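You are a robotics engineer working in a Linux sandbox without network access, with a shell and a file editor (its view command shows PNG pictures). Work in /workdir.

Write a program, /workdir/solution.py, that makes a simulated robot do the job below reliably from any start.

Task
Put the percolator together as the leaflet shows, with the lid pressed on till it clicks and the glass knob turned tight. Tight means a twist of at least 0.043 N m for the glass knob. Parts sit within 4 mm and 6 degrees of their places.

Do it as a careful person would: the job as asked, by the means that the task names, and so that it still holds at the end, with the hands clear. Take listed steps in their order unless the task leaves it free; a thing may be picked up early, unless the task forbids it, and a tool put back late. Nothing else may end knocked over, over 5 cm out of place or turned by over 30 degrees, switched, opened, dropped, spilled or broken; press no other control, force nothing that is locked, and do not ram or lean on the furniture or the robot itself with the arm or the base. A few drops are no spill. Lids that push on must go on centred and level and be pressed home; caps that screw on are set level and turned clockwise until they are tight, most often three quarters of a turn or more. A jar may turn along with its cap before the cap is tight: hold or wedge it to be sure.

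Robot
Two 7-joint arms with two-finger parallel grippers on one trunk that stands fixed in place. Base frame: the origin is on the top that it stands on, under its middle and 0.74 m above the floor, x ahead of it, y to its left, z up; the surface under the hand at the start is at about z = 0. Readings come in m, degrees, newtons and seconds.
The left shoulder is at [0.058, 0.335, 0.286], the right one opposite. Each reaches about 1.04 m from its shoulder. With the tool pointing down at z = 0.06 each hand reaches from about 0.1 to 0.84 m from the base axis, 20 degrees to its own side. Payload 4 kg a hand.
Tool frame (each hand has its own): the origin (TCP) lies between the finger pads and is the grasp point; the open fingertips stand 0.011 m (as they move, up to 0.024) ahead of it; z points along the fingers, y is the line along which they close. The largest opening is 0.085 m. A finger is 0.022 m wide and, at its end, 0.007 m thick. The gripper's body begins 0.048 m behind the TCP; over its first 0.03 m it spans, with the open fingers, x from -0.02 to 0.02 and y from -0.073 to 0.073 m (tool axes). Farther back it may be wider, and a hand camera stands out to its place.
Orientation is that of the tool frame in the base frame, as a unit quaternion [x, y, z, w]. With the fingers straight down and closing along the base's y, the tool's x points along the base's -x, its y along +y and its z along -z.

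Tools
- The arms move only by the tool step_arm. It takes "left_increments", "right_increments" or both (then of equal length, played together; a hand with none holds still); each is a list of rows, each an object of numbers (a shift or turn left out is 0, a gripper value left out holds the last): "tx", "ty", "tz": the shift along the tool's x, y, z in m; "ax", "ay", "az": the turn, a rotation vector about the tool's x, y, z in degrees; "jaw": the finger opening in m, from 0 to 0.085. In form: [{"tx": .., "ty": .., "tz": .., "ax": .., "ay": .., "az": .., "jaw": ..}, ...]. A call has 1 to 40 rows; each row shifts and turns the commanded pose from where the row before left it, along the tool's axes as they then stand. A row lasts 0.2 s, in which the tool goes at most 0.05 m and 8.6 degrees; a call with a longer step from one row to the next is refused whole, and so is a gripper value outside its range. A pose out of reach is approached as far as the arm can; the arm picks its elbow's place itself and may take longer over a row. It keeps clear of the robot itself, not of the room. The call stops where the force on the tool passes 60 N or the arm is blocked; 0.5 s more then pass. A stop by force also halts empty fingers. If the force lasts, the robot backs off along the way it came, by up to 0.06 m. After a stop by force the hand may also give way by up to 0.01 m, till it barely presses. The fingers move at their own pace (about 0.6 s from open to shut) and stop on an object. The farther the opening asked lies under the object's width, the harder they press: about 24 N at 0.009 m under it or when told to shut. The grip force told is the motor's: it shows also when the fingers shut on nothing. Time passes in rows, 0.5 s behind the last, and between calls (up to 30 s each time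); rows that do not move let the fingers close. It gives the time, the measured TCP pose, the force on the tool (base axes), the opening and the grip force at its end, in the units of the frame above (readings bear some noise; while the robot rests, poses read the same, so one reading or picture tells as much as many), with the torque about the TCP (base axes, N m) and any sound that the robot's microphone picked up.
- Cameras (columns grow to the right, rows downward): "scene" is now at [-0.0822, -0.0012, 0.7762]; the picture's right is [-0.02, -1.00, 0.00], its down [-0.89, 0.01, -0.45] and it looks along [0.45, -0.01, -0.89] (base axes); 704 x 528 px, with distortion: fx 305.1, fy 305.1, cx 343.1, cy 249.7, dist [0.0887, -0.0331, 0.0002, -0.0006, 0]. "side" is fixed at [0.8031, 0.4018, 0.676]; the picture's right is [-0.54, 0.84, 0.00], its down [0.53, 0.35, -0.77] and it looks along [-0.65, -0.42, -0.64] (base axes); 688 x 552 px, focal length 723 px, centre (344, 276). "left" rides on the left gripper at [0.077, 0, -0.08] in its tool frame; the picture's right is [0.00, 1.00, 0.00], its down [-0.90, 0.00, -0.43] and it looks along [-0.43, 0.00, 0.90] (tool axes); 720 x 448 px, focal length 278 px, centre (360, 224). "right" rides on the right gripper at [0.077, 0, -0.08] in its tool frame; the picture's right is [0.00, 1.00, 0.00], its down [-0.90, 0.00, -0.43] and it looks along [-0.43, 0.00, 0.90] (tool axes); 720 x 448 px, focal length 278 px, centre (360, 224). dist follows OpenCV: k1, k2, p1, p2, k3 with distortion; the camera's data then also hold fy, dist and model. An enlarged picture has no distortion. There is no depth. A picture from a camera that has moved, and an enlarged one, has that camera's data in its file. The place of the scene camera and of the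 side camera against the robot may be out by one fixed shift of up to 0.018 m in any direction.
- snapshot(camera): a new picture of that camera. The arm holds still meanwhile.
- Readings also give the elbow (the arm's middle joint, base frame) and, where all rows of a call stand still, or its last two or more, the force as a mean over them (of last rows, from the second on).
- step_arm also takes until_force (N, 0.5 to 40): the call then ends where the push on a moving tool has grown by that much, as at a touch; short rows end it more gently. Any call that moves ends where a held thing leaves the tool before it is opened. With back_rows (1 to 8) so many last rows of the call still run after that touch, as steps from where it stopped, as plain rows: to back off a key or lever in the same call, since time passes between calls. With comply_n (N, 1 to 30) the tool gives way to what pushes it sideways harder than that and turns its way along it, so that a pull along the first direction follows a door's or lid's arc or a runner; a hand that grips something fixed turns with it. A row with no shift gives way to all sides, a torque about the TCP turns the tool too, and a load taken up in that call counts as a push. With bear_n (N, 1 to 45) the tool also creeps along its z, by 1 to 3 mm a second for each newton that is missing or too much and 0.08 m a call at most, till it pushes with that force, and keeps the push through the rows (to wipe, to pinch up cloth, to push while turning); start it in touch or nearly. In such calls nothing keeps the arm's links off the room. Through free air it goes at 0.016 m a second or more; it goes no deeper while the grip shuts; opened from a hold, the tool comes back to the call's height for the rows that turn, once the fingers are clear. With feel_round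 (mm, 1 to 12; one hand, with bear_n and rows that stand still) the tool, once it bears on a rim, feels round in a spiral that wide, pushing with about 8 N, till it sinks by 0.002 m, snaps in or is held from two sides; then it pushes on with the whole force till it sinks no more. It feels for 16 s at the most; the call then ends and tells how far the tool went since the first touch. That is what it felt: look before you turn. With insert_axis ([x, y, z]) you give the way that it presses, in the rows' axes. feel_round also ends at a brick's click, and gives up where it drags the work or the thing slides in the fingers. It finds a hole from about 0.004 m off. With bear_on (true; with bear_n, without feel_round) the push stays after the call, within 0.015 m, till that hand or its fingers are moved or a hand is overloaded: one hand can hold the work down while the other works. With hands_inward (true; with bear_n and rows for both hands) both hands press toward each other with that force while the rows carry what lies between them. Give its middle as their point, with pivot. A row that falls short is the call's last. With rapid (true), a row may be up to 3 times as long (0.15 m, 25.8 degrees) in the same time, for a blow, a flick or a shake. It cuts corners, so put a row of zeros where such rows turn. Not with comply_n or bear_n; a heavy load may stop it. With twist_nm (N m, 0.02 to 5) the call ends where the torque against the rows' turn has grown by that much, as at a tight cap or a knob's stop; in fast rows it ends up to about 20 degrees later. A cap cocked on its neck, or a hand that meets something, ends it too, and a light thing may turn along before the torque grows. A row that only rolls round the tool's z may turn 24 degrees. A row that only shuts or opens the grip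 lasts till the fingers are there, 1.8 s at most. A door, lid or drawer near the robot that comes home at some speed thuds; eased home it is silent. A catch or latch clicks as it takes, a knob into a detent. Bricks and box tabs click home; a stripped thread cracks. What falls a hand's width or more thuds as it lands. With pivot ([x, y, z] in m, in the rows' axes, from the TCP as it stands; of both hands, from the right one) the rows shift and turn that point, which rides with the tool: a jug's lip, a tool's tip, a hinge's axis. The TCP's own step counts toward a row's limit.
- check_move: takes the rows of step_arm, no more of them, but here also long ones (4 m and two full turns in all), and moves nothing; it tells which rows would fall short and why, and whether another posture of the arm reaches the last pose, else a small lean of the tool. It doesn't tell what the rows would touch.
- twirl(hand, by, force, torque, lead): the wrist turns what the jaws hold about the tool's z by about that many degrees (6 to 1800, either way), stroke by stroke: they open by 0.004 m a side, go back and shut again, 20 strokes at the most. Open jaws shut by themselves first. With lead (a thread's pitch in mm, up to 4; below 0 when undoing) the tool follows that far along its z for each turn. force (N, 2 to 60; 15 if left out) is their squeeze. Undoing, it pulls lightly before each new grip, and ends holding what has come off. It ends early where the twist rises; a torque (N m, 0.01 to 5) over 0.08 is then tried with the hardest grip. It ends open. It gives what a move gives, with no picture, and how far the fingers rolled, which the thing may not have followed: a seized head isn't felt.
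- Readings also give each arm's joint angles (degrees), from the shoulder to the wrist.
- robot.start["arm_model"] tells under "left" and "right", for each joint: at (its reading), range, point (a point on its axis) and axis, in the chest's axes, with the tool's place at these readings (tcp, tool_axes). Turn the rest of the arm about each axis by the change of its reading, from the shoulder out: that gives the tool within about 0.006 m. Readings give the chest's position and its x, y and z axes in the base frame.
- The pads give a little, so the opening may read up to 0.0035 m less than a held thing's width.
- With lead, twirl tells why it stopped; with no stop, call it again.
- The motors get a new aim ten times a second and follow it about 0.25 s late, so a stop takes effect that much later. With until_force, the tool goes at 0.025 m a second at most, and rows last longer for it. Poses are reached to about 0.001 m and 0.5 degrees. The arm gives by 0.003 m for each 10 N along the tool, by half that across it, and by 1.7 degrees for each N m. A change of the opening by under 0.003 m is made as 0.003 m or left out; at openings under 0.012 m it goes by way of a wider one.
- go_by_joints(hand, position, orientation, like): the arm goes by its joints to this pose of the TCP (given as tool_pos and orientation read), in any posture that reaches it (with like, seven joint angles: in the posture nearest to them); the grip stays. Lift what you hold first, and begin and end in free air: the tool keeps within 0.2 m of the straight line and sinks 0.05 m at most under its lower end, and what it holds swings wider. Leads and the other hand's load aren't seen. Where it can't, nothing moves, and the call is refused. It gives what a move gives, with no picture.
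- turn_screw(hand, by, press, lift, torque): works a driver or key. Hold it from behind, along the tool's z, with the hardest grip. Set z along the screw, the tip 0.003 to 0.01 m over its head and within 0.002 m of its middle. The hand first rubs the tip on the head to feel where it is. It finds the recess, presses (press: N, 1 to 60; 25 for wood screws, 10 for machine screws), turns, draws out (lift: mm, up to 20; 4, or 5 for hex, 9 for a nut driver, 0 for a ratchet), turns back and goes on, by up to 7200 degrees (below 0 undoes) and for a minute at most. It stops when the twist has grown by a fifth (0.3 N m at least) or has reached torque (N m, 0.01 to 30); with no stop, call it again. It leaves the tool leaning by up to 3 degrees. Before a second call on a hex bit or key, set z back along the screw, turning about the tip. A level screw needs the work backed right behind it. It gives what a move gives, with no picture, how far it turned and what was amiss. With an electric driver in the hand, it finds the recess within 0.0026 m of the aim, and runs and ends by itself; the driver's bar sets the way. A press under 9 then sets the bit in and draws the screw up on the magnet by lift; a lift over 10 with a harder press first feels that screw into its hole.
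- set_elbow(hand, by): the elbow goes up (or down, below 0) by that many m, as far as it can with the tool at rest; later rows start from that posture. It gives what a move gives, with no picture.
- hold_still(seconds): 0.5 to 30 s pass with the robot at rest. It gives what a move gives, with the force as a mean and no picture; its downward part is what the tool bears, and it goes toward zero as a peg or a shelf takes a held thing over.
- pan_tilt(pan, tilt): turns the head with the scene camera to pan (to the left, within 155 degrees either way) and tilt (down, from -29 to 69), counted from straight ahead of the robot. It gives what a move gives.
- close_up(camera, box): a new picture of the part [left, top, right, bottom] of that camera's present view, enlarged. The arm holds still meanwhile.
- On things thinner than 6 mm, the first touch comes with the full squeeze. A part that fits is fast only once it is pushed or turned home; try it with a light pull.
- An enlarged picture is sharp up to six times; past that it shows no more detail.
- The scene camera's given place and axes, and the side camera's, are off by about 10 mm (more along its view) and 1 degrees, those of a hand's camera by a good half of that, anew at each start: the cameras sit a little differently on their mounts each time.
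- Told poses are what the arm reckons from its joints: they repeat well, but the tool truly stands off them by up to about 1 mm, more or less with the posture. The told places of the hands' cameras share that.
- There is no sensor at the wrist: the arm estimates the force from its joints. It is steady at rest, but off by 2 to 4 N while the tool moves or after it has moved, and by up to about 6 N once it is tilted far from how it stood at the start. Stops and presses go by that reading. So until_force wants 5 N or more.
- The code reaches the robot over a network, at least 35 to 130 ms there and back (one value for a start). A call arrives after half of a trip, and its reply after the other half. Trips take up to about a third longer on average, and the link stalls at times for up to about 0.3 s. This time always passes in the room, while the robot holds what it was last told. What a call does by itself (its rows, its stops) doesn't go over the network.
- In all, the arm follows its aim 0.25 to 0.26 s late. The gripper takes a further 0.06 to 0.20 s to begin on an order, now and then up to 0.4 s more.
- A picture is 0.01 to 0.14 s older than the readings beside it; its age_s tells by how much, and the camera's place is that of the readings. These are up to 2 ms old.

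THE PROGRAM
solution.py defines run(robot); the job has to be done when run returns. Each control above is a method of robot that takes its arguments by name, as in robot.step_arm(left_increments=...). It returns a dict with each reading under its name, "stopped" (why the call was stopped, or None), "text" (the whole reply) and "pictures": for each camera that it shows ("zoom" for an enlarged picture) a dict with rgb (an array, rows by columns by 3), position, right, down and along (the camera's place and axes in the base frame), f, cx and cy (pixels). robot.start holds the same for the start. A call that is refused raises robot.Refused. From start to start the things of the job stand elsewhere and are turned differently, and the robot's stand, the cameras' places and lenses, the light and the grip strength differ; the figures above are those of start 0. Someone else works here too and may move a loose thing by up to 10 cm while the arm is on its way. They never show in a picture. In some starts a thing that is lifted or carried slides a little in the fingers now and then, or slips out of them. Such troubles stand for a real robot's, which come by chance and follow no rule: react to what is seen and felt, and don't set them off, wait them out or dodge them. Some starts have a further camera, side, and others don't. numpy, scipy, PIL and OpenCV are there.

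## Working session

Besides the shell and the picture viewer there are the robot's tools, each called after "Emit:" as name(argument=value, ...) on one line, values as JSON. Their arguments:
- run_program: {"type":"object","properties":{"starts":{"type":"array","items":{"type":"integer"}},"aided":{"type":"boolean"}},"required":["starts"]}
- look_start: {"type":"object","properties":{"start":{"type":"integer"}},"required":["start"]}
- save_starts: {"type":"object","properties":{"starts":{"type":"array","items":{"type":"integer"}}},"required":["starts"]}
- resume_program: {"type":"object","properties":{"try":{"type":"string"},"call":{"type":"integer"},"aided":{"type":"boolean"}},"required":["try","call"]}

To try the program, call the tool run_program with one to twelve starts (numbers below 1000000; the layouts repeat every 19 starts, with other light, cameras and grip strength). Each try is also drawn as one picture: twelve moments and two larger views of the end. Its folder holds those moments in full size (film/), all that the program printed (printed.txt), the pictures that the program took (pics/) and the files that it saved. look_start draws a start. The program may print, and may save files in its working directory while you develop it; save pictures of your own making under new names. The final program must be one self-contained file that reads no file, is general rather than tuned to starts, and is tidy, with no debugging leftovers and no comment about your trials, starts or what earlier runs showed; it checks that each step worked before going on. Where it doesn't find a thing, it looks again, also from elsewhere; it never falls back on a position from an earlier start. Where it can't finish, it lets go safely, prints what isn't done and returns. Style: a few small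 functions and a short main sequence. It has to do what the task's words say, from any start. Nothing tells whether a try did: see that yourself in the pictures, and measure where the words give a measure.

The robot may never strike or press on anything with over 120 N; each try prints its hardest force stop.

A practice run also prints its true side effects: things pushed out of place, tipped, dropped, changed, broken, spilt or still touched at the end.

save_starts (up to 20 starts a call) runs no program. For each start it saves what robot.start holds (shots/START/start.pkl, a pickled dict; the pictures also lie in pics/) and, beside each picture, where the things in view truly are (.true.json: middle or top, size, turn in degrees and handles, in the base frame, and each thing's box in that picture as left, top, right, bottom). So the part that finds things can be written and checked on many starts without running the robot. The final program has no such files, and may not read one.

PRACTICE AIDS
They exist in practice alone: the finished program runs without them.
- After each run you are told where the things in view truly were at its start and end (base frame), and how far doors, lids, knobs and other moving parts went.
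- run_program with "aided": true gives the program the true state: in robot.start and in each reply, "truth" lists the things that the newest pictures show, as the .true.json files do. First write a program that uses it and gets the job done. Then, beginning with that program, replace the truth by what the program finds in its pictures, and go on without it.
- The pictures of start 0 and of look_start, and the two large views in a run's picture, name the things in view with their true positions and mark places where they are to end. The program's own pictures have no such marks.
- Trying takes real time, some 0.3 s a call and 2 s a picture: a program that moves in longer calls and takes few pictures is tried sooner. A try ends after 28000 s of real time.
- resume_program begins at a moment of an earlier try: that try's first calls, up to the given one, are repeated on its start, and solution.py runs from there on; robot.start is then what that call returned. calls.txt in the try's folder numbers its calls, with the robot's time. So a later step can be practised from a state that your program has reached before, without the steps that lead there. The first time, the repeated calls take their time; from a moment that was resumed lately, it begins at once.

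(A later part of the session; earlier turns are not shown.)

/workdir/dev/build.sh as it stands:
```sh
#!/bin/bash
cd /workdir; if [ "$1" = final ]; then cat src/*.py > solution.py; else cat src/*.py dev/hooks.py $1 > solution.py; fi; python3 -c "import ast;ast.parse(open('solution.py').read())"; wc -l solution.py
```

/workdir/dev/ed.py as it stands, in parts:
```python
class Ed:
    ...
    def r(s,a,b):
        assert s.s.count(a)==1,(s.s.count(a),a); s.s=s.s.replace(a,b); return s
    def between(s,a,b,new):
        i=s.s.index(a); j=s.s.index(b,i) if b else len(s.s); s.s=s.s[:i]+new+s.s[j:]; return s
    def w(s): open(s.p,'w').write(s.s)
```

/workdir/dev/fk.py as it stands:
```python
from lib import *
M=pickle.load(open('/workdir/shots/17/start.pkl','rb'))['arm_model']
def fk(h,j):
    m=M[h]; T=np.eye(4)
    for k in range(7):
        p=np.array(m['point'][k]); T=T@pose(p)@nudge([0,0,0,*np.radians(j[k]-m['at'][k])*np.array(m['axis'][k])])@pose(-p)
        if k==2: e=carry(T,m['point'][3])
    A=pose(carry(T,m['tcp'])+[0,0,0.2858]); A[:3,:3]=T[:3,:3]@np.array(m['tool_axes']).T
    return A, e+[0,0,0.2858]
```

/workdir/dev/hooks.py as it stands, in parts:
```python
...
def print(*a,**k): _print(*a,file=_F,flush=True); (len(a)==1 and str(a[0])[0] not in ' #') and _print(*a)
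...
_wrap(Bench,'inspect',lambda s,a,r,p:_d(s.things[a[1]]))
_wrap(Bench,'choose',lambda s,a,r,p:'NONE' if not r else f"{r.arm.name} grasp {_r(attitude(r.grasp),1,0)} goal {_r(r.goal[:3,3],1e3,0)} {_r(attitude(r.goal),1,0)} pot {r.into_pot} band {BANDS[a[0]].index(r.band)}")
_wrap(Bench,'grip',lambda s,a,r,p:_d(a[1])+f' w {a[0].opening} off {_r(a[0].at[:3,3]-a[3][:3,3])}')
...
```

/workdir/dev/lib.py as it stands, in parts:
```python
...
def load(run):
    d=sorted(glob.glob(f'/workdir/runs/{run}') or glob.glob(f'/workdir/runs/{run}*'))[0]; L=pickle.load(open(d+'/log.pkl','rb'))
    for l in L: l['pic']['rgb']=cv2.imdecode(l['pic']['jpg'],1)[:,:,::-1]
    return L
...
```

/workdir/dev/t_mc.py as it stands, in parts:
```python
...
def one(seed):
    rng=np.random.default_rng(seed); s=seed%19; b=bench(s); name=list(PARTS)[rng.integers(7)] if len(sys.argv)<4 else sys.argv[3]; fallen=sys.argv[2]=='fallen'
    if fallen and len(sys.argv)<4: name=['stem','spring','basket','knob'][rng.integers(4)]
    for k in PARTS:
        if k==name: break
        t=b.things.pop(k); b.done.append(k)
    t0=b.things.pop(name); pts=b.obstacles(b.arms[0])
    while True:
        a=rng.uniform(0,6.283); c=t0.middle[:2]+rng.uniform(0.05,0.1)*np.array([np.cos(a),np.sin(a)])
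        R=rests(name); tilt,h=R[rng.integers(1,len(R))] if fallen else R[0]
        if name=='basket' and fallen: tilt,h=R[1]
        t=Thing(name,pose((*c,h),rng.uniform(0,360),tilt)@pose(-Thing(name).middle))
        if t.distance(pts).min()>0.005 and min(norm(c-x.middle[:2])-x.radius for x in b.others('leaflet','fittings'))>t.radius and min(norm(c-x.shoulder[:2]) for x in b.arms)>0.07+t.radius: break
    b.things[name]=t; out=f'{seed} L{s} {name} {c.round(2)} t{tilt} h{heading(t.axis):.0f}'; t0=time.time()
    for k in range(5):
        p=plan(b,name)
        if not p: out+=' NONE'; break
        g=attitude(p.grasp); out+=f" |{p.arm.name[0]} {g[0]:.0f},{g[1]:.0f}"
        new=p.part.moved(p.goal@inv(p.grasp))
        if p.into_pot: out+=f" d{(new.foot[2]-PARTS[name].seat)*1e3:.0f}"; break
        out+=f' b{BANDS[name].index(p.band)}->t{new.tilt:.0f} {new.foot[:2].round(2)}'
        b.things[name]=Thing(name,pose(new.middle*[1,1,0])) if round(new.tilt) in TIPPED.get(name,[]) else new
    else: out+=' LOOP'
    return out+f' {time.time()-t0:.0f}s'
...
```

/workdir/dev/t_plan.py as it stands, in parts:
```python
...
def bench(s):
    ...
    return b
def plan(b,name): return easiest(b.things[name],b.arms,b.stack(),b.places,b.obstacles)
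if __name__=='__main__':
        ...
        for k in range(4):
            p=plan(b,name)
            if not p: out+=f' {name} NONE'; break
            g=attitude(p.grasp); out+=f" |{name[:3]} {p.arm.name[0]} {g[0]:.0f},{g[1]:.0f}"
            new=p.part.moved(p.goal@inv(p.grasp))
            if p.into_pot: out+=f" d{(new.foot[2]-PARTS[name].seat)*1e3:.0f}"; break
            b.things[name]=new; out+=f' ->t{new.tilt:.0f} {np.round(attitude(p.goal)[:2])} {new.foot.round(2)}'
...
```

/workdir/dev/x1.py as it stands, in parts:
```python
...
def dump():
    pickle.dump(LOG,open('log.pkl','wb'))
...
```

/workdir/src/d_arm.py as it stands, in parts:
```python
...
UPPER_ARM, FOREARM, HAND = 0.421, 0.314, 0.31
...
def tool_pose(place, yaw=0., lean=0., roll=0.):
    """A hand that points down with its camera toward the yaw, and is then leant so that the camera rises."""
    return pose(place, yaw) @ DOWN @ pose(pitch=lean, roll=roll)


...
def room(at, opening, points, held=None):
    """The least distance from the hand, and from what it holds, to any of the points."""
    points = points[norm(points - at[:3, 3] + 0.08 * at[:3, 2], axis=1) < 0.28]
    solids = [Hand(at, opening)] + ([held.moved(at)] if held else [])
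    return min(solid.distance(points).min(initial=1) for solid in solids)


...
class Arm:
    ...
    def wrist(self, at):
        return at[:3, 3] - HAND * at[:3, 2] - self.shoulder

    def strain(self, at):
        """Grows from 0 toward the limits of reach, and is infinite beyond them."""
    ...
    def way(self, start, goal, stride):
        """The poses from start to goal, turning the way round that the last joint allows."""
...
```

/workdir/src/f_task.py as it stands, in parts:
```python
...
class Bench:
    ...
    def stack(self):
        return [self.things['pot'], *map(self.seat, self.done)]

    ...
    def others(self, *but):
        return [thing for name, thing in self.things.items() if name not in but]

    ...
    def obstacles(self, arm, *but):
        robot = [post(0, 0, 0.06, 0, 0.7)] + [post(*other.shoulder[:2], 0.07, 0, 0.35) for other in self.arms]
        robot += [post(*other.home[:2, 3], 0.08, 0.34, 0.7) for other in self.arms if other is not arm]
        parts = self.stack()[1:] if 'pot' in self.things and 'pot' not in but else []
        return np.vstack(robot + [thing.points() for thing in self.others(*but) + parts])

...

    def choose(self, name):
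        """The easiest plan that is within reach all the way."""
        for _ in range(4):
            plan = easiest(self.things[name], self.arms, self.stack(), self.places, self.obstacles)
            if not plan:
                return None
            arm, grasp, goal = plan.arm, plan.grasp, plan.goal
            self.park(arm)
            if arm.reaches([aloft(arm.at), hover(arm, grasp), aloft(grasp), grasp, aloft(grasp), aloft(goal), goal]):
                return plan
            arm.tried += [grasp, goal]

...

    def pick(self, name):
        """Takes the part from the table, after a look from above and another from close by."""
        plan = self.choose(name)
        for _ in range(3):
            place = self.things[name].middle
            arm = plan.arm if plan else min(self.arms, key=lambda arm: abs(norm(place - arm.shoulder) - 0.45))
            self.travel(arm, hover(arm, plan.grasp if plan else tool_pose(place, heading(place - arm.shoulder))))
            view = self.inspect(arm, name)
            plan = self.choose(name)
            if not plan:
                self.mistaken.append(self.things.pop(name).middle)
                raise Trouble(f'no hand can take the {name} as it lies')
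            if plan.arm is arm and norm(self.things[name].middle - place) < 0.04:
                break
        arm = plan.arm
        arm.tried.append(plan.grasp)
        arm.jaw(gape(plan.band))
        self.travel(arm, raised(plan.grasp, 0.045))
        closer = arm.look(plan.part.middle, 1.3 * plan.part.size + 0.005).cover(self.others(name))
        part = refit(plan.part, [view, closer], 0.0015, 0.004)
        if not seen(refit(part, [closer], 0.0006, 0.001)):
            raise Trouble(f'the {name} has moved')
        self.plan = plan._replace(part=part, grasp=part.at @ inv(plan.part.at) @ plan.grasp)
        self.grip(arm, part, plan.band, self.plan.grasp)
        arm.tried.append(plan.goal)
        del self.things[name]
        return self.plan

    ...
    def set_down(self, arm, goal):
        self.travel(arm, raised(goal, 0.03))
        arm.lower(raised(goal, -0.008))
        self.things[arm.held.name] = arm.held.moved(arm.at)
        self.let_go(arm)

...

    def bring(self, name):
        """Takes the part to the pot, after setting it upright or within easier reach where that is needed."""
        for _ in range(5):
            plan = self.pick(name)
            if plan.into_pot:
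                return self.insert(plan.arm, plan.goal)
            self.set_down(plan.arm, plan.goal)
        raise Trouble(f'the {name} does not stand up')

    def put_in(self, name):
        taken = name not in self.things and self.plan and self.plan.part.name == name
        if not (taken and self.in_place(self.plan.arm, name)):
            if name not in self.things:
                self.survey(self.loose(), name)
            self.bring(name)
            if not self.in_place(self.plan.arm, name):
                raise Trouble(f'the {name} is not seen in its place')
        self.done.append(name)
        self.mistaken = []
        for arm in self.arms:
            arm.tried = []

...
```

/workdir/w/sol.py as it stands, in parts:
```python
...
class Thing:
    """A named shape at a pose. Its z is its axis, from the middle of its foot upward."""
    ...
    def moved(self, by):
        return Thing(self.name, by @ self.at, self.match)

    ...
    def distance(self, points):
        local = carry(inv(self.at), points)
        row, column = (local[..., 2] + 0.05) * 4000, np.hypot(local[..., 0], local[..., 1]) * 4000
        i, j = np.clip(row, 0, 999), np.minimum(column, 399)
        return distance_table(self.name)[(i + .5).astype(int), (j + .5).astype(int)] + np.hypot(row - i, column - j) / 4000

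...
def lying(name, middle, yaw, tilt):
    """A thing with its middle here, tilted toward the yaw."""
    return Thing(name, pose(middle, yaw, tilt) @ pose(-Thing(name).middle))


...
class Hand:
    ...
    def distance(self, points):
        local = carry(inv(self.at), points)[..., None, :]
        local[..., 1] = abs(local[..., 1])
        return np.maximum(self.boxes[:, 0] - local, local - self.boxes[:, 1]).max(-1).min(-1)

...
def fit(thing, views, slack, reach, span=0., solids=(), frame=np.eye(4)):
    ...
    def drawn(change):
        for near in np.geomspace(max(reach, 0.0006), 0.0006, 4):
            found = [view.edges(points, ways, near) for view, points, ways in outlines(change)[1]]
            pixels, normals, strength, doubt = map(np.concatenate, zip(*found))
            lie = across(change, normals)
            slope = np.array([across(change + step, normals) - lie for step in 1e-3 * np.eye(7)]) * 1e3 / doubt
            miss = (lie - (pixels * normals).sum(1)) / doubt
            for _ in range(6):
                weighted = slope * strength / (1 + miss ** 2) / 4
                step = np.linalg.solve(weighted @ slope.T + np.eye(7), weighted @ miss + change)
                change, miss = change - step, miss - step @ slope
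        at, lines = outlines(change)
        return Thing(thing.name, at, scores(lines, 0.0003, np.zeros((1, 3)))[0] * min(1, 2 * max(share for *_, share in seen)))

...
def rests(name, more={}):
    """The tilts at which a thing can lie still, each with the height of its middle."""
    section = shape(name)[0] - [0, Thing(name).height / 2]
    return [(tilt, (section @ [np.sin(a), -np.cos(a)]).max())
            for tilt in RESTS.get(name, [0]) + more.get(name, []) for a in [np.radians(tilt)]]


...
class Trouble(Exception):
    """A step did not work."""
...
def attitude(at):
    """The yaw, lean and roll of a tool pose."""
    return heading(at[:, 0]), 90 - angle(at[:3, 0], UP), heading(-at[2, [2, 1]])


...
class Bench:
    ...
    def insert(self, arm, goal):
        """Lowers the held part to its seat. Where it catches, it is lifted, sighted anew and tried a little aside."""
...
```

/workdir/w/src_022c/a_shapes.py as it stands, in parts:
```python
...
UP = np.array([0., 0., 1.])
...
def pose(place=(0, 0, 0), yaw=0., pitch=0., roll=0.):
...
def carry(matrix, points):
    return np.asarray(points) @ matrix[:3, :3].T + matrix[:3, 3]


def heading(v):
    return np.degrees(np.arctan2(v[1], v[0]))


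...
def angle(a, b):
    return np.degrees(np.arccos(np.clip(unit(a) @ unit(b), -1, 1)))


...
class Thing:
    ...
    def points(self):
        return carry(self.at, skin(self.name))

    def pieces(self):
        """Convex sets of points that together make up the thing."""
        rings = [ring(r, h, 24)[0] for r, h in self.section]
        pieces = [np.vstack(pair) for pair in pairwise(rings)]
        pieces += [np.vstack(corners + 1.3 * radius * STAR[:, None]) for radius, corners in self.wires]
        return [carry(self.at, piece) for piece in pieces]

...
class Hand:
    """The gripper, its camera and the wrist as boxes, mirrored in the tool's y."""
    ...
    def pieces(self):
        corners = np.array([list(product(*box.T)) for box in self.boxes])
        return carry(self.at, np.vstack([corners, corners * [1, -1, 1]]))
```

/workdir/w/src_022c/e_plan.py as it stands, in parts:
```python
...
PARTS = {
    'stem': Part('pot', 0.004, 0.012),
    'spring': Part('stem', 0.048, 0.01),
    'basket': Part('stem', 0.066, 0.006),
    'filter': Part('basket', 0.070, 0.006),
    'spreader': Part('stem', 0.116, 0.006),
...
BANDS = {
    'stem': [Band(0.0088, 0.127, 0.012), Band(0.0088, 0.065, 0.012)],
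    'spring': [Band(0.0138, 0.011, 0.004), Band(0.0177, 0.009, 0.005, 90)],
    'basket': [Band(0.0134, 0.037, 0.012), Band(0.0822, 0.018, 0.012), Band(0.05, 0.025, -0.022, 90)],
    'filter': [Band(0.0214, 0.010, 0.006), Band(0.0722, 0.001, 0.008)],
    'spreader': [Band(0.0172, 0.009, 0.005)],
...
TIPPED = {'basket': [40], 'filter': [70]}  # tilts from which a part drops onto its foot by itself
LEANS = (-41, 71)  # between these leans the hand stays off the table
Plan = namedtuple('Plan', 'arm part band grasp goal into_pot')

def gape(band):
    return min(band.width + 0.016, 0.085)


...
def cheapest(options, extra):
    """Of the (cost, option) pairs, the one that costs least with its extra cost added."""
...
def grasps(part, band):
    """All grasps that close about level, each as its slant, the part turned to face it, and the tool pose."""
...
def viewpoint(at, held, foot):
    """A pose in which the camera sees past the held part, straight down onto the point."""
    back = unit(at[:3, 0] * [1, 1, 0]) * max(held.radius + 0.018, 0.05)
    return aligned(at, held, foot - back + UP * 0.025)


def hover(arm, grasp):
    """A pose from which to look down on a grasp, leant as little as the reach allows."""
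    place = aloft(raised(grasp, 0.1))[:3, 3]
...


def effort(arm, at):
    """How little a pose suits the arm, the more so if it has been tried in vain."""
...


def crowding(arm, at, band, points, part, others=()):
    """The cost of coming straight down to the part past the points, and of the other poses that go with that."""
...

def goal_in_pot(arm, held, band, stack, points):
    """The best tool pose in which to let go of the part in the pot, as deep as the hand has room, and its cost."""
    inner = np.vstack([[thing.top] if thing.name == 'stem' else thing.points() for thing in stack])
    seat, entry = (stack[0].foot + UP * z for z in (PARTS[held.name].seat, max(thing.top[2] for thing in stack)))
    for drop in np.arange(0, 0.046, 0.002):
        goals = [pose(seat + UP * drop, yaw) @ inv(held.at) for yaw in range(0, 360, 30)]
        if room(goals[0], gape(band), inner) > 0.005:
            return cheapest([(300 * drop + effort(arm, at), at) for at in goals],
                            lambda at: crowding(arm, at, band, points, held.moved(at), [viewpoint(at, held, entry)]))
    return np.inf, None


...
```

View /workdir/w/a.png

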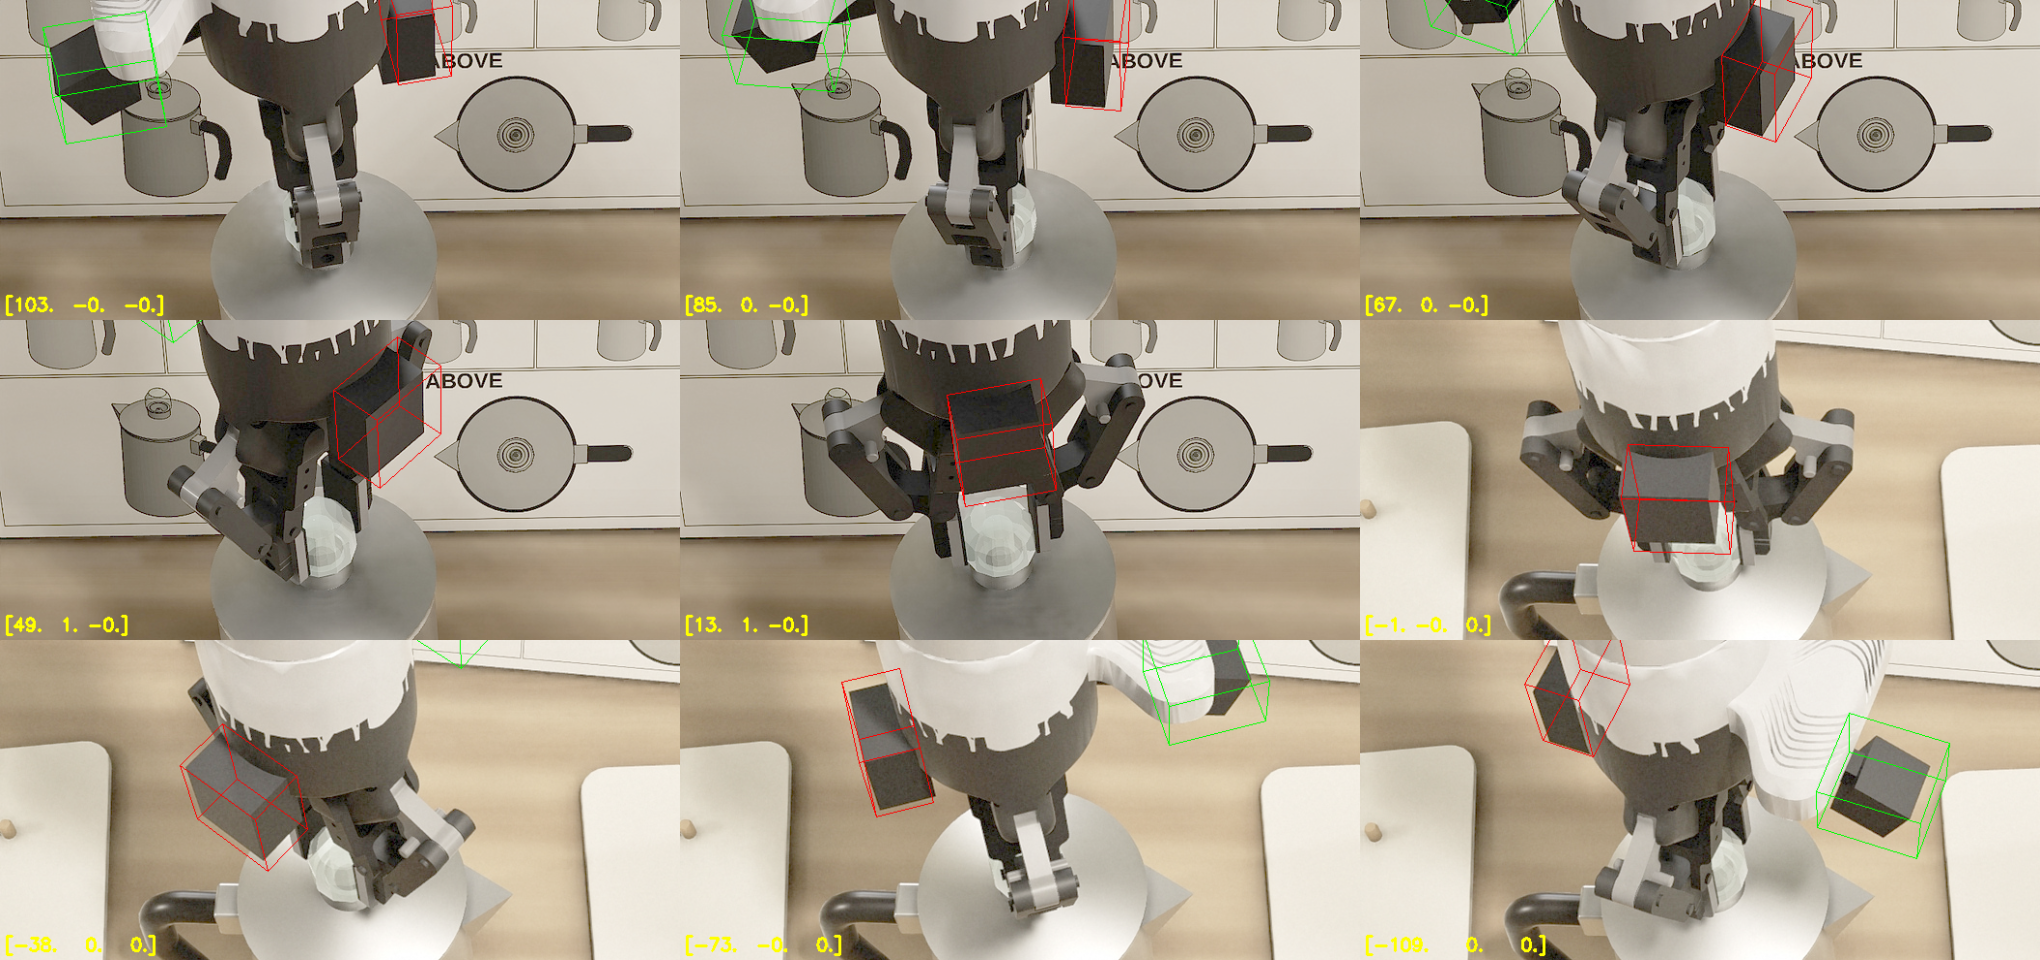

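```bash
cd /workdir && cat > /tmp/v.py <<'EOF'
import sys; sys.path.insert(0,'/workdir/dev')
from fk import *
rows=[]
for d in sorted(glob.glob('/workdir/runs/0[12]*/joints.npy')):
    J=np.load(d)
    for i in range(len(J)):
        for h,s,j in (('left',1,J[i,:7]),('right',-1,J[i,7:])):
            if i and abs(j-(J[i-1,:7] if s>0 else J[i-1,7:])).max()<2: continue
            t,e=fk(h,j); w=t[:3,3]-0.31*t[:3,2]-[0.058,0.335*s,0.286]; sp=norm(w); u=w/sp
            dd=(0.421**2-0.314**2+sp**2)/(2*sp); r=np.sqrt(max(0.421**2-dd**2,0)); ymax=0.335+s*u[1]*dd+r*np.sqrt(1-u[1]**2)
            rows.append([s*e[1],e[2],e[0],ymax,w[0],s*w[1],w[2],*np.round(attitude(t)),s,int(d.split('/')[3][:3]),int(d.split('start')[1].split('/')[0])])
R=np.array(rows); print(len(R))
bad=R[(R[:,0]>0.56)|(R[:,1]<0.42)]
np.set_printoptions(precision=2,threshold=100000)
print(len(bad)); print(bad[np.argsort(bad[:,1])][:70])
ok=R[R[:,6]>0.03]; print('wrist high: elbow y max',ok[:,0].max(),'z min',ok[:,1].min(), 'z min where y>.55',ok[ok[:,0]>.55,1].min())
EOF
python3 /tmp/v.py
```

```text
3086
37
[[   0.73    0.16    0.12    0.74    0.22    0.12   -0.16   30.     69.      0.     -1.     23.     10.  ]
 [   0.73    0.18    0.13    0.74    0.22    0.12   -0.13   30.     70.      0.     -1.     23.     10.  ]
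 [   0.72    0.31    0.22    0.74    0.2     0.12   -0.15  -85.     69.      0.      1.     23.     10.  ]
 [   0.71    0.32    0.23    0.74    0.2     0.12   -0.14  -85.     70.     -0.      1.     23.     10.  ]
 [   0.7     0.33    0.25    0.74    0.23    0.12   -0.15  -90.     70.     -0.      1.     23.     10.  ]
 [   0.28    0.33    0.48    0.35    0.28   -0.29    0.2  -116.      0.     -0.      1.     23.     10.  ]
 [   0.28    0.34    0.47    0.34    0.28   -0.29    0.2  -116.      0.      0.      1.     23.     10.  ]
 [   0.29    0.35    0.47    0.34    0.28   -0.29    0.2  -116.      0.      0.      1.     23.     10.  ]
 [   0.29    0.35    0.47    0.35    0.28   -0.29    0.2  -116.      0.     -0.      1.     23.     10.  ]
 [   0.69    0.36    0.26    0.74    0.23    0.12   -0.14  -89.     70.     -0.      1.     23.     10.  ]
 [   0.73    0.36    0.14    0.74    0.22    0.12    0.02   30.     70.     -0.     -1.     23.     10.  ]
 [   0.73    0.39    0.14    0.74    0.22    0.12    0.04   30.     70.      0.     -1.     23.     10.  ]
 [   0.73    0.39    0.14    0.74    0.22    0.12    0.04   30.     70.      0.     -1.     23.     10.  ]
 [   0.68    0.4     0.27    0.74    0.23    0.12   -0.11  -90.     70.     -0.      1.     23.     10.  ]
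 [   0.67    0.4     0.27    0.74    0.23    0.12   -0.11  -90.     70.     -0.      1.     23.     10.  ]
 [   0.73    0.4     0.08    0.75    0.14    0.28   -0.15  -60.     70.     -0.      1.     22.     10.  ]
 [   0.01    0.41    0.3     0.23    0.09   -0.32   -0.15  -60.     70.     -0.      1.     23.     10.  ]
 [   0.52    0.41    0.41    0.66    0.34    0.03   -0.15  119.     70.      1.     -1.     23.      6.  ]
 [   0.72    0.44    0.11    0.75    0.14    0.28   -0.13  -60.     70.     -0.      1.     22.     10.  ]
 [   0.68    0.45    0.23    0.74    0.27    0.14   -0.06   30.     50.      1.     -1.     22.     11.  ]
 [   0.65    0.47    0.25    0.75    0.24    0.2    -0.1   -89.     60.     -0.      1.     22.     10.  ]
 [   0.67    0.48    0.21    0.75    0.31    0.24   -0.06  -60.     50.      0.      1.     22.     10.  ]
 [   0.67    0.48    0.22    0.74    0.27    0.14   -0.04   30.     50.      0.     -1.     22.     11.  ]
 [   0.66    0.5     0.21    0.75    0.31    0.24   -0.04  -60.     50.     -0.      1.     22.     10.  ]
 [   0.68    0.5     0.15    0.75    0.2     0.12    0.02  -85.     70.     -0.      1.     23.     10.  ]
 [   0.61    0.51    0.28    0.75    0.24    0.2    -0.08  -89.     60.     -0.      1.     22.     10.  ]
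 [   0.66    0.52    0.18    0.74    0.23    0.12    0.02  -90.     70.     -0.      1.     23.     10.  ]
 [   0.65    0.56    0.01    0.73    0.14    0.28    0.02  -60.     70.      0.      1.     22.     10.  ]
 [   0.63    0.58    0.01    0.73    0.14    0.28    0.04  -61.     70.      1.      1.     22.     10.  ]
 [   0.62    0.59    0.08    0.67    0.27    0.11    0.39    0.      0.      0.      1.     23.     10.  ]
 [   0.6     0.6     0.12    0.74    0.27    0.14    0.11   30.     50.      0.     -1.     22.     11.  ]
 [   0.6     0.61    0.1     0.74    0.27    0.14    0.13   30.     50.     -0.     -1.     22.     11.  ]
 [   0.59    0.61    0.1     0.74    0.27    0.14    0.13   30.     50.      0.     -1.     22.     11.  ]
 [   0.59    0.61    0.07    0.74    0.2     0.12    0.12  -85.     70.     -0.      1.     23.     10.  ]
 [   0.59    0.62    0.09    0.74    0.23    0.12    0.12  -90.     70.      0.      1.     23.     10.  ]
 [   0.56    0.63    0.15    0.75    0.31    0.24    0.11  -60.     50.      0.      1.     22.     10.  ]
 [   0.56    0.63    0.14    0.75    0.24    0.2     0.07  -89.     60.     -0.      1.     22.     10.  ]]
wrist high: elbow y max 0.7303133815466156 z min 0.3338389308558333 z min where y>.55 0.38809264874191374
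```

```bash
cd /workdir && cat > /tmp/e1.py <<'EOF'
import sys; sys.path.insert(0,'/workdir/dev')
from ed import Ed
Ed('src/a_shapes.py').r('''            [(30, -9, -120), (98, 20, -84)], [(30, -9, -205), (85, 46, -150)]]) / 1000
''','''            [(-56, -9, -125), (-30, 17, -85)], [(30, -9, -120), (98, 20, -84)], [(30, -9, -205), (85, 46, -150)]]) / 1000
''').r('''    def pieces(self):
        corners = np.array([list(product(*box.T)) for box in self.boxes])
        return carry(self.at, np.vstack([corners, corners * [1, -1, 1]]))
''','''    def pieces(self):
        corners = np.array([list(product(*box.T)) for box in self.boxes])
        return carry(self.at, np.vstack([corners, corners * [1, -1, 1]]))

    def lowest(self):
        """The height of the lowest corner behind the fingers."""
        return self.pieces().reshape(2, -1, 8, 3)[:, 2:, :, 2].min()
''').w()
Ed('src/d_arm.py').between('''        past_table = ''','''    def way(self''','''        low = wrist[2] < -0.02  # Then the elbow swings out to the side, where other furniture may stand.
        if (not 0.27 < span < 0.715 or wrist[0] < 0.03 or twist > 135 or from_other_arm < 0.19
                or low and self.side * wrist[1] > 0.2):
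            return np.inf
        at_wrist, at_shoulder = (np.degrees(np.arccos((span ** 2 + near ** 2 - far ** 2) / (2 * span * near)))
                                 for near, far in ((FOREARM, UPPER_ARM), (UPPER_ARM, FOREARM)))
        bend = angle(pose(yaw=heading(wrist), pitch=at_wrist + angle(wrist, UP) - 90)[:3, 0], at[:3, 2])
        swing = low * max(0, 54 + at_shoulder - angle(wrist, self.shoulder * [0, 1, 0]))
        return twist / 40 + 200 * max(0, 0.3 - span, span - 0.68) + max(0, bend - 100) + swing if bend < 112 else np.inf

''').w()
Ed('src/e_plan.py').r('''    if strain == np.inf or any(room(other, gape(band), part.points()) < 0 for other in column[:4]):
''','''    if (strain == np.inf or Hand(at, gape(band)).lowest() < BOARD + 0.001
            or any(room(other, gape(band), part.points()) < 0 for other in column[:4])):
''').r('''LEANS = (-41, 71)  # between these leans the hand stays off the table
''','''LEANS = (-41, 71)  # the leans of the hand that are considered
BOARD = 0.008  # the thickness of the boards on which the parts are laid out
''').w()
EOF
cd dev && export OMP_NUM_THREADS=1 OPENBLAS_NUM_THREADS=1 && python3 - <<'EOF'
from t_plan import *
b=bench(0); rng=np.random.default_rng(0); P=[tool_pose((rng.uniform(.1,.8),rng.uniform(-.4,.4),0.1),rng.uniform(-180,180),rng.uniform(-40,40)) for _ in range(300)]
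pickle.dump((P,[b.arms[0].strain(p) for p in P]),open('/tmp/st.pkl','wb'))
EOF
python3 /tmp/e1.py && python3 - <<'EOF'
from t_plan import *
b=bench(0); P,S=pickle.load(open('/tmp/st.pkl','rb')); T=[b.arms[0].strain(p) for p in P]
print(sum(np.isclose(a,c) for a,c in zip(S,T)),[(a,c) for a,c in zip(S,T) if not np.isclose(a,c)])
EOF
time python3 t_plan.py "[6,10,17]"; time python3 t_mc.py "range(120)" fallen > /workdir/w/A.txt; grep -c -E 'NONE|LOOP' /workdir/w/A.txt;  grep -E 'NONE|LOOP' /workdir/w/A.txt
```

```text
300 []
 6 |ste l -60,-0 d0 |spr l -45,-0 d28 |bas r 45,-0 d0 |fil r 60,-0 d28 |spr r 15,-0 d0 |lid r 15,30 d0 |kno r 80,62 ->t90 [30. 30.] [ 0.56 -0.19  0.02] |kno r 30,50 d-0 8s
10 |ste l 0,-0 d0 |spr r 90,-30 ->t0 [-30.  60.] [ 0.55 -0.3  -0.  ] |spr r 1,0 d28 |bas l -15,-0 d0 |fil l -0,-20 d26 |spr r 45,-0 d0 |lid r -0,-18 d-0 |kno r 135,50 ->t90 [ 30. -40.] [ 0.26 -0.19  0.02] |kno r 30,-40 ->t90 [ 30. -40.] [ 0.36 -0.19  0.02] |kno r 30,-40 ->t90 [ 30. -40.] [ 0.26 -0.19  0.02] |kno r 30,-40 ->t90 [ 30. -40.] [ 0.36 -0.19  0.02] 29s
17 |ste l 0,-0 d0 |spr l 105,-10 d34 |bas l -30,-0 d0 |fil l 15,-20 d26 |spr l -75,-0 d0 |lid r 0,-8 d0 |kno r -0,-20 d-0 11s
20
20 L1 spring [0.29 0.17] t90 h-172 NONE 1s
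31 L12 knob [ 0.33 -0.37] t90 h-116 |r 64,-40 b0->t90 [ 0.22 -0.2 ] |r -0,-30 b0->t90 [ 0.2  -0.08] |r 90,-30 b0->t90 [ 0.22 -0.2 ] |r -0,-30 b0->t90 [ 0.2  -0.08] |r 90,-30 b0->t90 [ 0.22 -0.2 ] LOOP 15s
32 L13 stem [0.28 0.05] t99 h165 NONE 2s
33 L14 spring [0.3  0.26] t90 h-174 NONE 0s
38 L0 spring [0.34 0.24] t90 h-132 |l 48,-10 b0->t90 [ 0.2  -0.11] |l -120,-10 b0->t90 [0.51 0.35] |l -0,-10 b0->t90 [ 0.2  -0.11] |l -120,-10 b0->t90 [0.51 0.35] |l -0,-10 b0->t90 [ 0.2  -0.11] LOOP 12s
49 L11 spring [0.32 0.08] t90 h-135 |l -45,-15 b1->t90 [ 0.21 -0.  ] |r 90,0 b1->t90 [ 0.55 -0.36] |r -0,-30 b1->t90 [ 0.21 -0.  ] |r 60,0 b1->t90 [ 0.55 -0.36] |r -0,-30 b1->t90 [ 0.21 -0.  ] LOOP 11s
56 L18 basket [0.35 0.31] t88 h-164 |l 16,-12 b1->t88 [0.52 0.35] |l 0,-12 b1->t88 [0.57 0.3 ] |l -0,-12 b1->t88 [0.52 0.35] |l -0,-12 b1->t88 [0.57 0.3 ] |l -0,-12 b1->t88 [0.52 0.35] LOOP 3s
64 L7 knob [ 0.16 -0.32] t90 h-51 |l 39,-30 b1->t90 [0.21 0.06] |l -60,-0 b1->t90 [ 0.21 -0.04] |l -60,15 b1->t90 [0.21 0.06] |l -60,-0 b1->t90 [ 0.21 -0.04] |l -60,15 b1->t90 [0.21 0.06] LOOP 11s
68 L11 spring [0.42 0.05] t90 h-135 |l -45,15 b1->t90 [0.21 0.  ] |r 90,0 b1->t90 [ 0.55 -0.36] |r -0,-30 b1->t90 [ 0.21 -0.  ] |r 60,0 b1->t90 [ 0.55 -0.36] |r -0,-30 b1->t90 [ 0.21 -0.  ] LOOP 13s
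70 L13 spring [0.25 0.17] t90 h-13 NONE 1s
71 L14 spring [0.27 0.26] t90 h-131 NONE 0s
90 L14 spring [0.34 0.22] t90 h-108 NONE 1s
91 L15 spring [0.42 0.2 ] t90 h105 |r 15,45 b1->t90 [ 0.5  -0.31] |r -0,-30 b1->t90 [ 0.6  -0.31] |r -0,-15 b1->t90 [ 0.5  -0.31] |r -0,-30 b1->t90 [ 0.6  -0.31] |r -0,-15 b1->t90 [ 0.5  -0.31] LOOP 8s
93 L17 knob [ 0.17 -0.34] t90 h-121 NONE 0s
94 L18 stem [0.34 0.47] t99 h-157 |l 23,-31 b1->t99 [0.57 0.35] |l -0,-21 b0->t99 [ 0.2  -0.17] |l -90,-21 b0->t99 [0.57 0.35] |l 0,-21 b0->t99 [ 0.2  -0.17] |l -90,-21 b0->t99 [0.57 0.35] LOOP 6s
101 L6 knob [0.65 0.23] t122 h106 NONE 1s
104 L9 knob [ 0.15 -0.37] t90 h135 NONE 0s
108 L13 knob [ 0.15 -0.43] t90 h86 |r -4,-30 b1->t90 [ 0.36 -0.26] |l -60,0 b0->t90 [0.37 0.3 ] |l -0,0 b0->t90 [ 0.36 -0.26] |l -60,0 b0->t90 [0.37 0.3 ] |l -0,0 b0->t90 [ 0.36 -0.26] LOOP 9s
113 L18 stem [0.4  0.47] t99 h-140 |l 40,-31 b1->t99 [0.57 0.35] |l -0,-21 b0->t99 [ 0.2  -0.17] |l -90,-21 b0->t99 [0.57 0.35] |l 0,-21 b0->t99 [ 0.2  -0.17] |l -90,-21 b0->t99 [0.57 0.35] LOOP 6s
119 L5 knob [ 0.41 -0.27] t122 h-88 |r 92,-8 b0->t90 [ 0.26 -0.24] |r 30,-40 b0->t90 [ 0.36 -0.24] |r 30,-40 b0->t90 [ 0.26 -0.24] |r 30,-40 b0->t90 [ 0.36 -0.24] |r 30,-40 b0->t90 [ 0.26 -0.24] LOOP 12s
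real	0m49.117s
user	0m48.325s
sys	0m0.242s

real	5m11.887s
user	10m2.105s
sys	0m4.207s
```

```bash
cd /workdir && cat > /tmp/e1.py <<'EOF'
import sys; sys.path.insert(0,'/workdir/dev')
from ed import Ed
e=Ed('src/e_plan.py')
e.r("Plan = namedtuple('Plan', 'arm part band grasp goal into_pot')","""ONWARD, ASIDE = ('into pot', 'righted'), ('aside',)  # the aims with which a part may be taken
Plan = namedtuple('Plan', 'arm part band slant grasp aim goal')""")
e.between('def goal_in_pot(',None,'''class Planner:
    """Finds how to take one part and where to let go of it, past the things that are on the table."""

    def __init__(self, name, arms, stack, places, obstacles):
        self.arms, self.stack, self.goals, self.leads_on = arms, stack, {}, {}
        self.points = {arm: obstacles(arm, name) for arm in arms}
        self.round_pot = {arm: obstacles(arm, name, 'pot') for arm in arms}
        taken = KDTree(self.points[arms[0]][:, :2])
        self.places = [(cost + 8 / (taken.query(place[:2])[0] + 0.04), place) for cost, place in places]

    def in_pot(self, arm, held, band):
        """The cost and the tool pose for letting go of the part in the pot, as deep as the hand has room."""
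        inner = np.vstack([[thing.top] if thing.name == 'stem' else thing.points() for thing in self.stack])
        seat, entry = (self.stack[0].foot + UP * z for z in (PARTS[held.name].seat, max(thing.top[2] for thing in self.stack)))
        for drop in np.arange(0, 0.046, 0.002):
            goals = [pose(seat + UP * drop, yaw) @ inv(held.at) for yaw in range(0, 360, 30)]
            if room(goals[0], gape(band), inner) > 0.005:
                return cheapest([(300 * drop + effort(arm, at), at) for at in goals], lambda at: crowding(
                    arm, at, band, self.round_pot[arm], held.moved(at), [viewpoint(at, held, entry)]))
        return np.inf, None

    def on_table(self, arm, held, band, tilts):
        """The cost and the tool pose for setting the part down within these tilts, where it can well be taken again."""
        goals = []
        for (tilt, height), side in product(rests(held.name, TIPPED), (1, -1)):
            rest = lying(held.name, UP * height, 0, side * tilt).at @ pose(yaw=band.roll) @ inv(held.at)
            if tilts[0] < tilt < tilts[1] and abs(attitude(rest)[2]) < 3 and Hand(rest, gape(band)).lowest() > BOARD:
                goals += [(tilt + cost + effort(arm, at), at)
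                          for cost, place in self.places for yaw in range(0, 360, 30) for at in [pose(place, yaw) @ rest]]

        def extra(at):
            part = held.moved(at)
            cost, key = crowding(arm, at, band, self.points[arm], part), tuple(np.round(part.at[:3, 2:] * 50).flat)
            if cost < np.inf and part.tilt > 80 and key not in self.leads_on:
                self.leads_on[key] = any(self.cost(plan) < np.inf for _, plan in self.options(part, ONWARD))
            return cost + 60 * (not self.leads_on.get(key, True))

        return cheapest(goals, extra)

    def goal(self, plan):
        arm, part, band, slant, grasp, aim, _ = plan
        if (key := (arm, band, slant, aim, round(part.tilt / 10))) not in self.goals:
            held, tilts = part.moved(inv(grasp)), (-1, part.tilt - 20) if aim == 'righted' else (part.tilt - 20, part.tilt + 20)
            self.goals[key] = self.in_pot(arm, held, band) if aim == 'into pot' else self.on_table(arm, held, band, tilts)
        return self.goals[key]

    def options(self, part, aims):
        for arm, band in product(self.arms, BANDS[part.name][:None if part.tilt > 30 else 1]):
            for (slant, turned, grasp), aim in product(grasps(part, band), aims):
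                if aim != 'into pot' or band == BANDS[part.name][0] and abs(slant) <= 40:
                    cost = effort(arm, grasp) + (abs(slant) if aim == 'into pot' else 100)
                    yield cost, Plan(arm, turned, band, slant, grasp, aim, None)

    def cost(self, plan):
        cost = crowding(plan.arm, plan.grasp, plan.band, self.points[plan.arm], plan.part, [hover(plan.arm, plan.grasp)])
        return cost + self.goal(plan)[0] if cost < np.inf else cost

    def easiest(self, part, aims):
        """The easiest plan with one of these aims, if there is any."""
        plan = cheapest(self.options(part, aims), self.cost)[1]
        return plan and plan._replace(goal=self.goal(plan)[1])
''').w()
e=Ed('src/f_task.py')
e.between('    def choose(self, name):','            if not plan:\n                return None','''    def choose(self, name, aims):
        """The easiest plan that is within reach all the way. A part that can't be brought onward is set aside."""
        for _ in range(4):
            planner = Planner(name, self.arms, self.stack(), self.places, self.obstacles)
            plan = planner.easiest(self.things[name], aims) or planner.easiest(self.things[name], ASIDE)
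''')
e.r('''    def pick(self, name):
        """Takes the part from the table, after a look from above and another from close by."""
        plan = self.choose(name)
''','''    def pick(self, name, aims):
        """Takes the part from the table, after a look from above and another from close by. Returns the plan, if it has one."""
        plan = self.choose(name, aims)
''')
e.r('''            plan = self.choose(name)
            if not plan:
                self.mistaken.append(self.things.pop(name).middle)
                raise Trouble(f'no hand can take the {name} as it lies')
''','''            plan = self.choose(name, aims)
            if not plan:
                return None
''')
e.between('    def bring(self, name):','    def put_in(','''    def clear_way(self, name):
        """Takes up a part that crowds this one."""
        points = self.things[name].points()
        for gap, other in sorted((other.distance(points).min(), other.name) for other in self.others() if other.name in PARTS):
            if other != name and gap < 0.07 and (plan := self.pick(other, ASIDE)):
                return plan
        self.mistaken.append(self.things.pop(name).middle)
        raise Trouble(f'no hand can take the {name} as it lies')

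    def bring(self, name):
        """Takes the part to the pot, after setting it upright or within easier reach where that is needed."""
        for _ in range(6):
            plan = self.pick(name, ONWARD) or self.clear_way(name)
            if plan.aim == 'into pot':
                return self.insert(plan.arm, plan.goal)
            self.set_down(plan.arm, plan.goal)
        raise Trouble(f'the {name} does not stand up')

''').w()
Ed('dev/hooks.py').r('pot {r.into_pot}','{r.aim}').w()
Ed('dev/t_plan.py').r("def plan(b,name): return easiest(b.things[name],b.arms,b.stack(),b.places,b.obstacles)","""def plan(b,name,aims=ONWARD):
    P=Planner(name,b.arms,b.stack(),b.places,b.obstacles); return P.easiest(b.things[name],aims) or P.easiest(b.things[name],ASIDE)
def clear(b,name):
    points = b.things[name].points()
    for gap, other in sorted((other.distance(points).min(), other.name) for other in b.others() if other.name in PARTS):
        if other != name and gap < 0.07 and (p := plan(b,other,ASIDE)): return p""").r("p.into_pot","p.aim=='into pot'").w()
Ed('dev/t_mc.py').r("p.into_pot","p.aim=='into pot'").r("p=plan(b,name)\n","p=plan(b,name) or clear(b,name)\n").r("range(5):","range(6):").r("""f' b{BANDS[name].index(p.band)}->""","""f' {new.name[:3]} b{BANDS[new.name].index(p.band)}->""").r("b.things[name]=Thing(name,pose(new.middle*[1,1,0])) if round(new.tilt) in TIPPED.get(name,[]) else new","b.things[new.name]=Thing(new.name,pose(new.middle*[1,1,0])) if round(new.tilt) in TIPPED.get(new.name,[]) else new").w()
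EOF
python3 /tmp/e1.py; cd dev; export OMP_NUM_THREADS=1 OPENBLAS_NUM_THREADS=1;  time python3 t_plan.py "[6,10,17]"; time python3 t_mc.py "[20,31,32,33,38,49,56,64,68,70,71,90,91,93,94,101,104,108,113,119]" fallen
```

```text
 6 |ste l -60,-0 d0 |spr l -45,-0 d28 |bas r 45,-0 d0 |fil r 60,-0 d28 |spr r 15,-0 d0 |lid r 15,30 d0 |kno r 80,62 ->t90 [30. 30.] [ 0.56 -0.19  0.02] |kno r 30,50 d-0 11s
10 |ste l 0,-0 d0 |spr r 90,-30 ->t0 [-30.  60.] [ 0.55 -0.3  -0.  ] |spr r 1,0 d28 |bas l -15,-0 d0 |fil l -0,-20 d26 |spr r 45,-0 d0 |lid r -0,-18 d-0 |kno r 135,60 ->t90 [-30. -30.] [ 0.26 -0.21  0.02] |kno l 150,-30 ->t0 [60. 60.] [0.3  0.25 0.  ] |kno l -24,-10 d-0 31s
17 |ste l 0,-0 d0 |spr l 105,-10 d34 |bas l -30,-0 d0 |fil l 15,-20 d26 |spr l -75,-0 d0 |lid r 0,-8 d0 |kno r -0,-20 d-0 9s
20 L1 spring [0.29 0.17] t90 h-172 |r 75,30 bas b0->t0 [ 0.55 -0.3 ] |r -172,-30 spr b0->t0 [0.45 0.35] |l -2,-0 d28 9s
31 L12 knob [ 0.33 -0.37] t90 h-116 |r 64,-10 kno b0->t90 [ 0.19 -0.09] |r 120,60 d0 52s
32 L13 stem [0.28 0.05] t99 h165 |l -60,-10 bas b0->t0 [0.35 0.3 ] |r 165,-19 ste b0->t0 [ 0.55 -0.3 ] |r -2,0 d0 10s
33 L14 spring [0.3  0.26] t90 h-174 |l -105,-40 fil b0->t0 [0.2  0.05] |l 6,-10 spr b0->t90 [0.56 0.2 ] |l -150,-40 spr b0->t0 [0.55 0.2 ] |l -18,0 d28 53s
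38 L0 spring [0.34 0.24] t90 h-132 |l -42,-30 spr b1->t90 [ 0.2  -0.11] |r 120,-40 spr b0->t0 [ 0.55 -0.35] |r -4,0 d28 32s
49 L11 spring [0.32 0.08] t90 h-135 |l -45,-15 spr b1->t90 [ 0.2  -0.01] |r 120,-30 spr b0->t0 [ 0.55 -0.35] |r -4,0 d28 16s
56 L18 basket [0.35 0.31] t88 h-164 |l 16,-2 bas b1->t40 [0.49 0.34] |l 0,-0 d0 1s
64 L7 knob [ 0.16 -0.32] t90 h-51 |l 39,-30 kno b1->t90 [ 0.31 -0.26] |l 150,-40 kno b0->t0 [ 0.3  -0.25] |l -66,-0 d0 29s
68 L11 spring [0.42 0.05] t90 h-135 |l -45,15 spr b1->t90 [ 0.21 -0.01] |r 120,-30 spr b0->t0 [ 0.55 -0.35] |r -4,0 d28 27s
70 L13 spring [0.25 0.17] t90 h-13 |l -60,-10 bas b0->t0 [0.35 0.3 ] |l -13,-40 spr b0->t0 [ 0.55 -0.3 ] |r -1,0 d28 10s
71 L14 spring [0.27 0.26] t90 h-131 |l -45,-10 fil b0->t0 [0.2  0.05] |r 49,50 spr b0->t0 [ 0.2  -0.05] |r 123,-10 d34 18s
90 L14 spring [0.34 0.22] t90 h-108 |l -30,-10 fil b0->t0 [0.2  0.05] |l -18,-0 spr b1->t90 [0.56 0.2 ] |l -150,-40 spr b0->t0 [0.55 0.2 ] |l -18,0 d28 39s
91 L15 spring [0.42 0.2 ] t90 h105 |r 15,45 spr b1->t90 [ 0.5  -0.31] |r 120,-40 spr b0->t0 [ 0.5 -0.3] |r 11,0 d28 6s
93 L17 knob [ 0.17 -0.34] t90 h-121 NONE 0s
94 L18 stem [0.34 0.47] t99 h-157 |l 23,-31 ste b1->t99 [0.57 0.35] |l -0,19 ste b0->t0 [0.5  0.35] |l -5,0 d0 2s
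101 L6 knob [0.65 0.23] t122 h106 NONE 1s
104 L9 knob [ 0.15 -0.37] t90 h135 NONE 0s
108 L13 knob [ 0.15 -0.43] t90 h86 |r -4,-30 kno b1->t90 [ 0.36 -0.26] |l -30,60 d-0 4s
113 L18 stem [0.4  0.47] t99 h-140 |l 40,-31 ste b1->t99 [0.57 0.35] |l -0,19 ste b0->t0 [0.5  0.35] |l -5,0 d0 3s
119 L5 knob [ 0.41 -0.27] t122 h-88 |r -88,-32 kno b0->t90 [ 0.34 -0.26] |l -150,50 d0 12s
real	0m52.146s
user	0m51.818s
sys	0m0.232s

real	2m47.923s
user	5m29.063s
sys	0m1.099s
```

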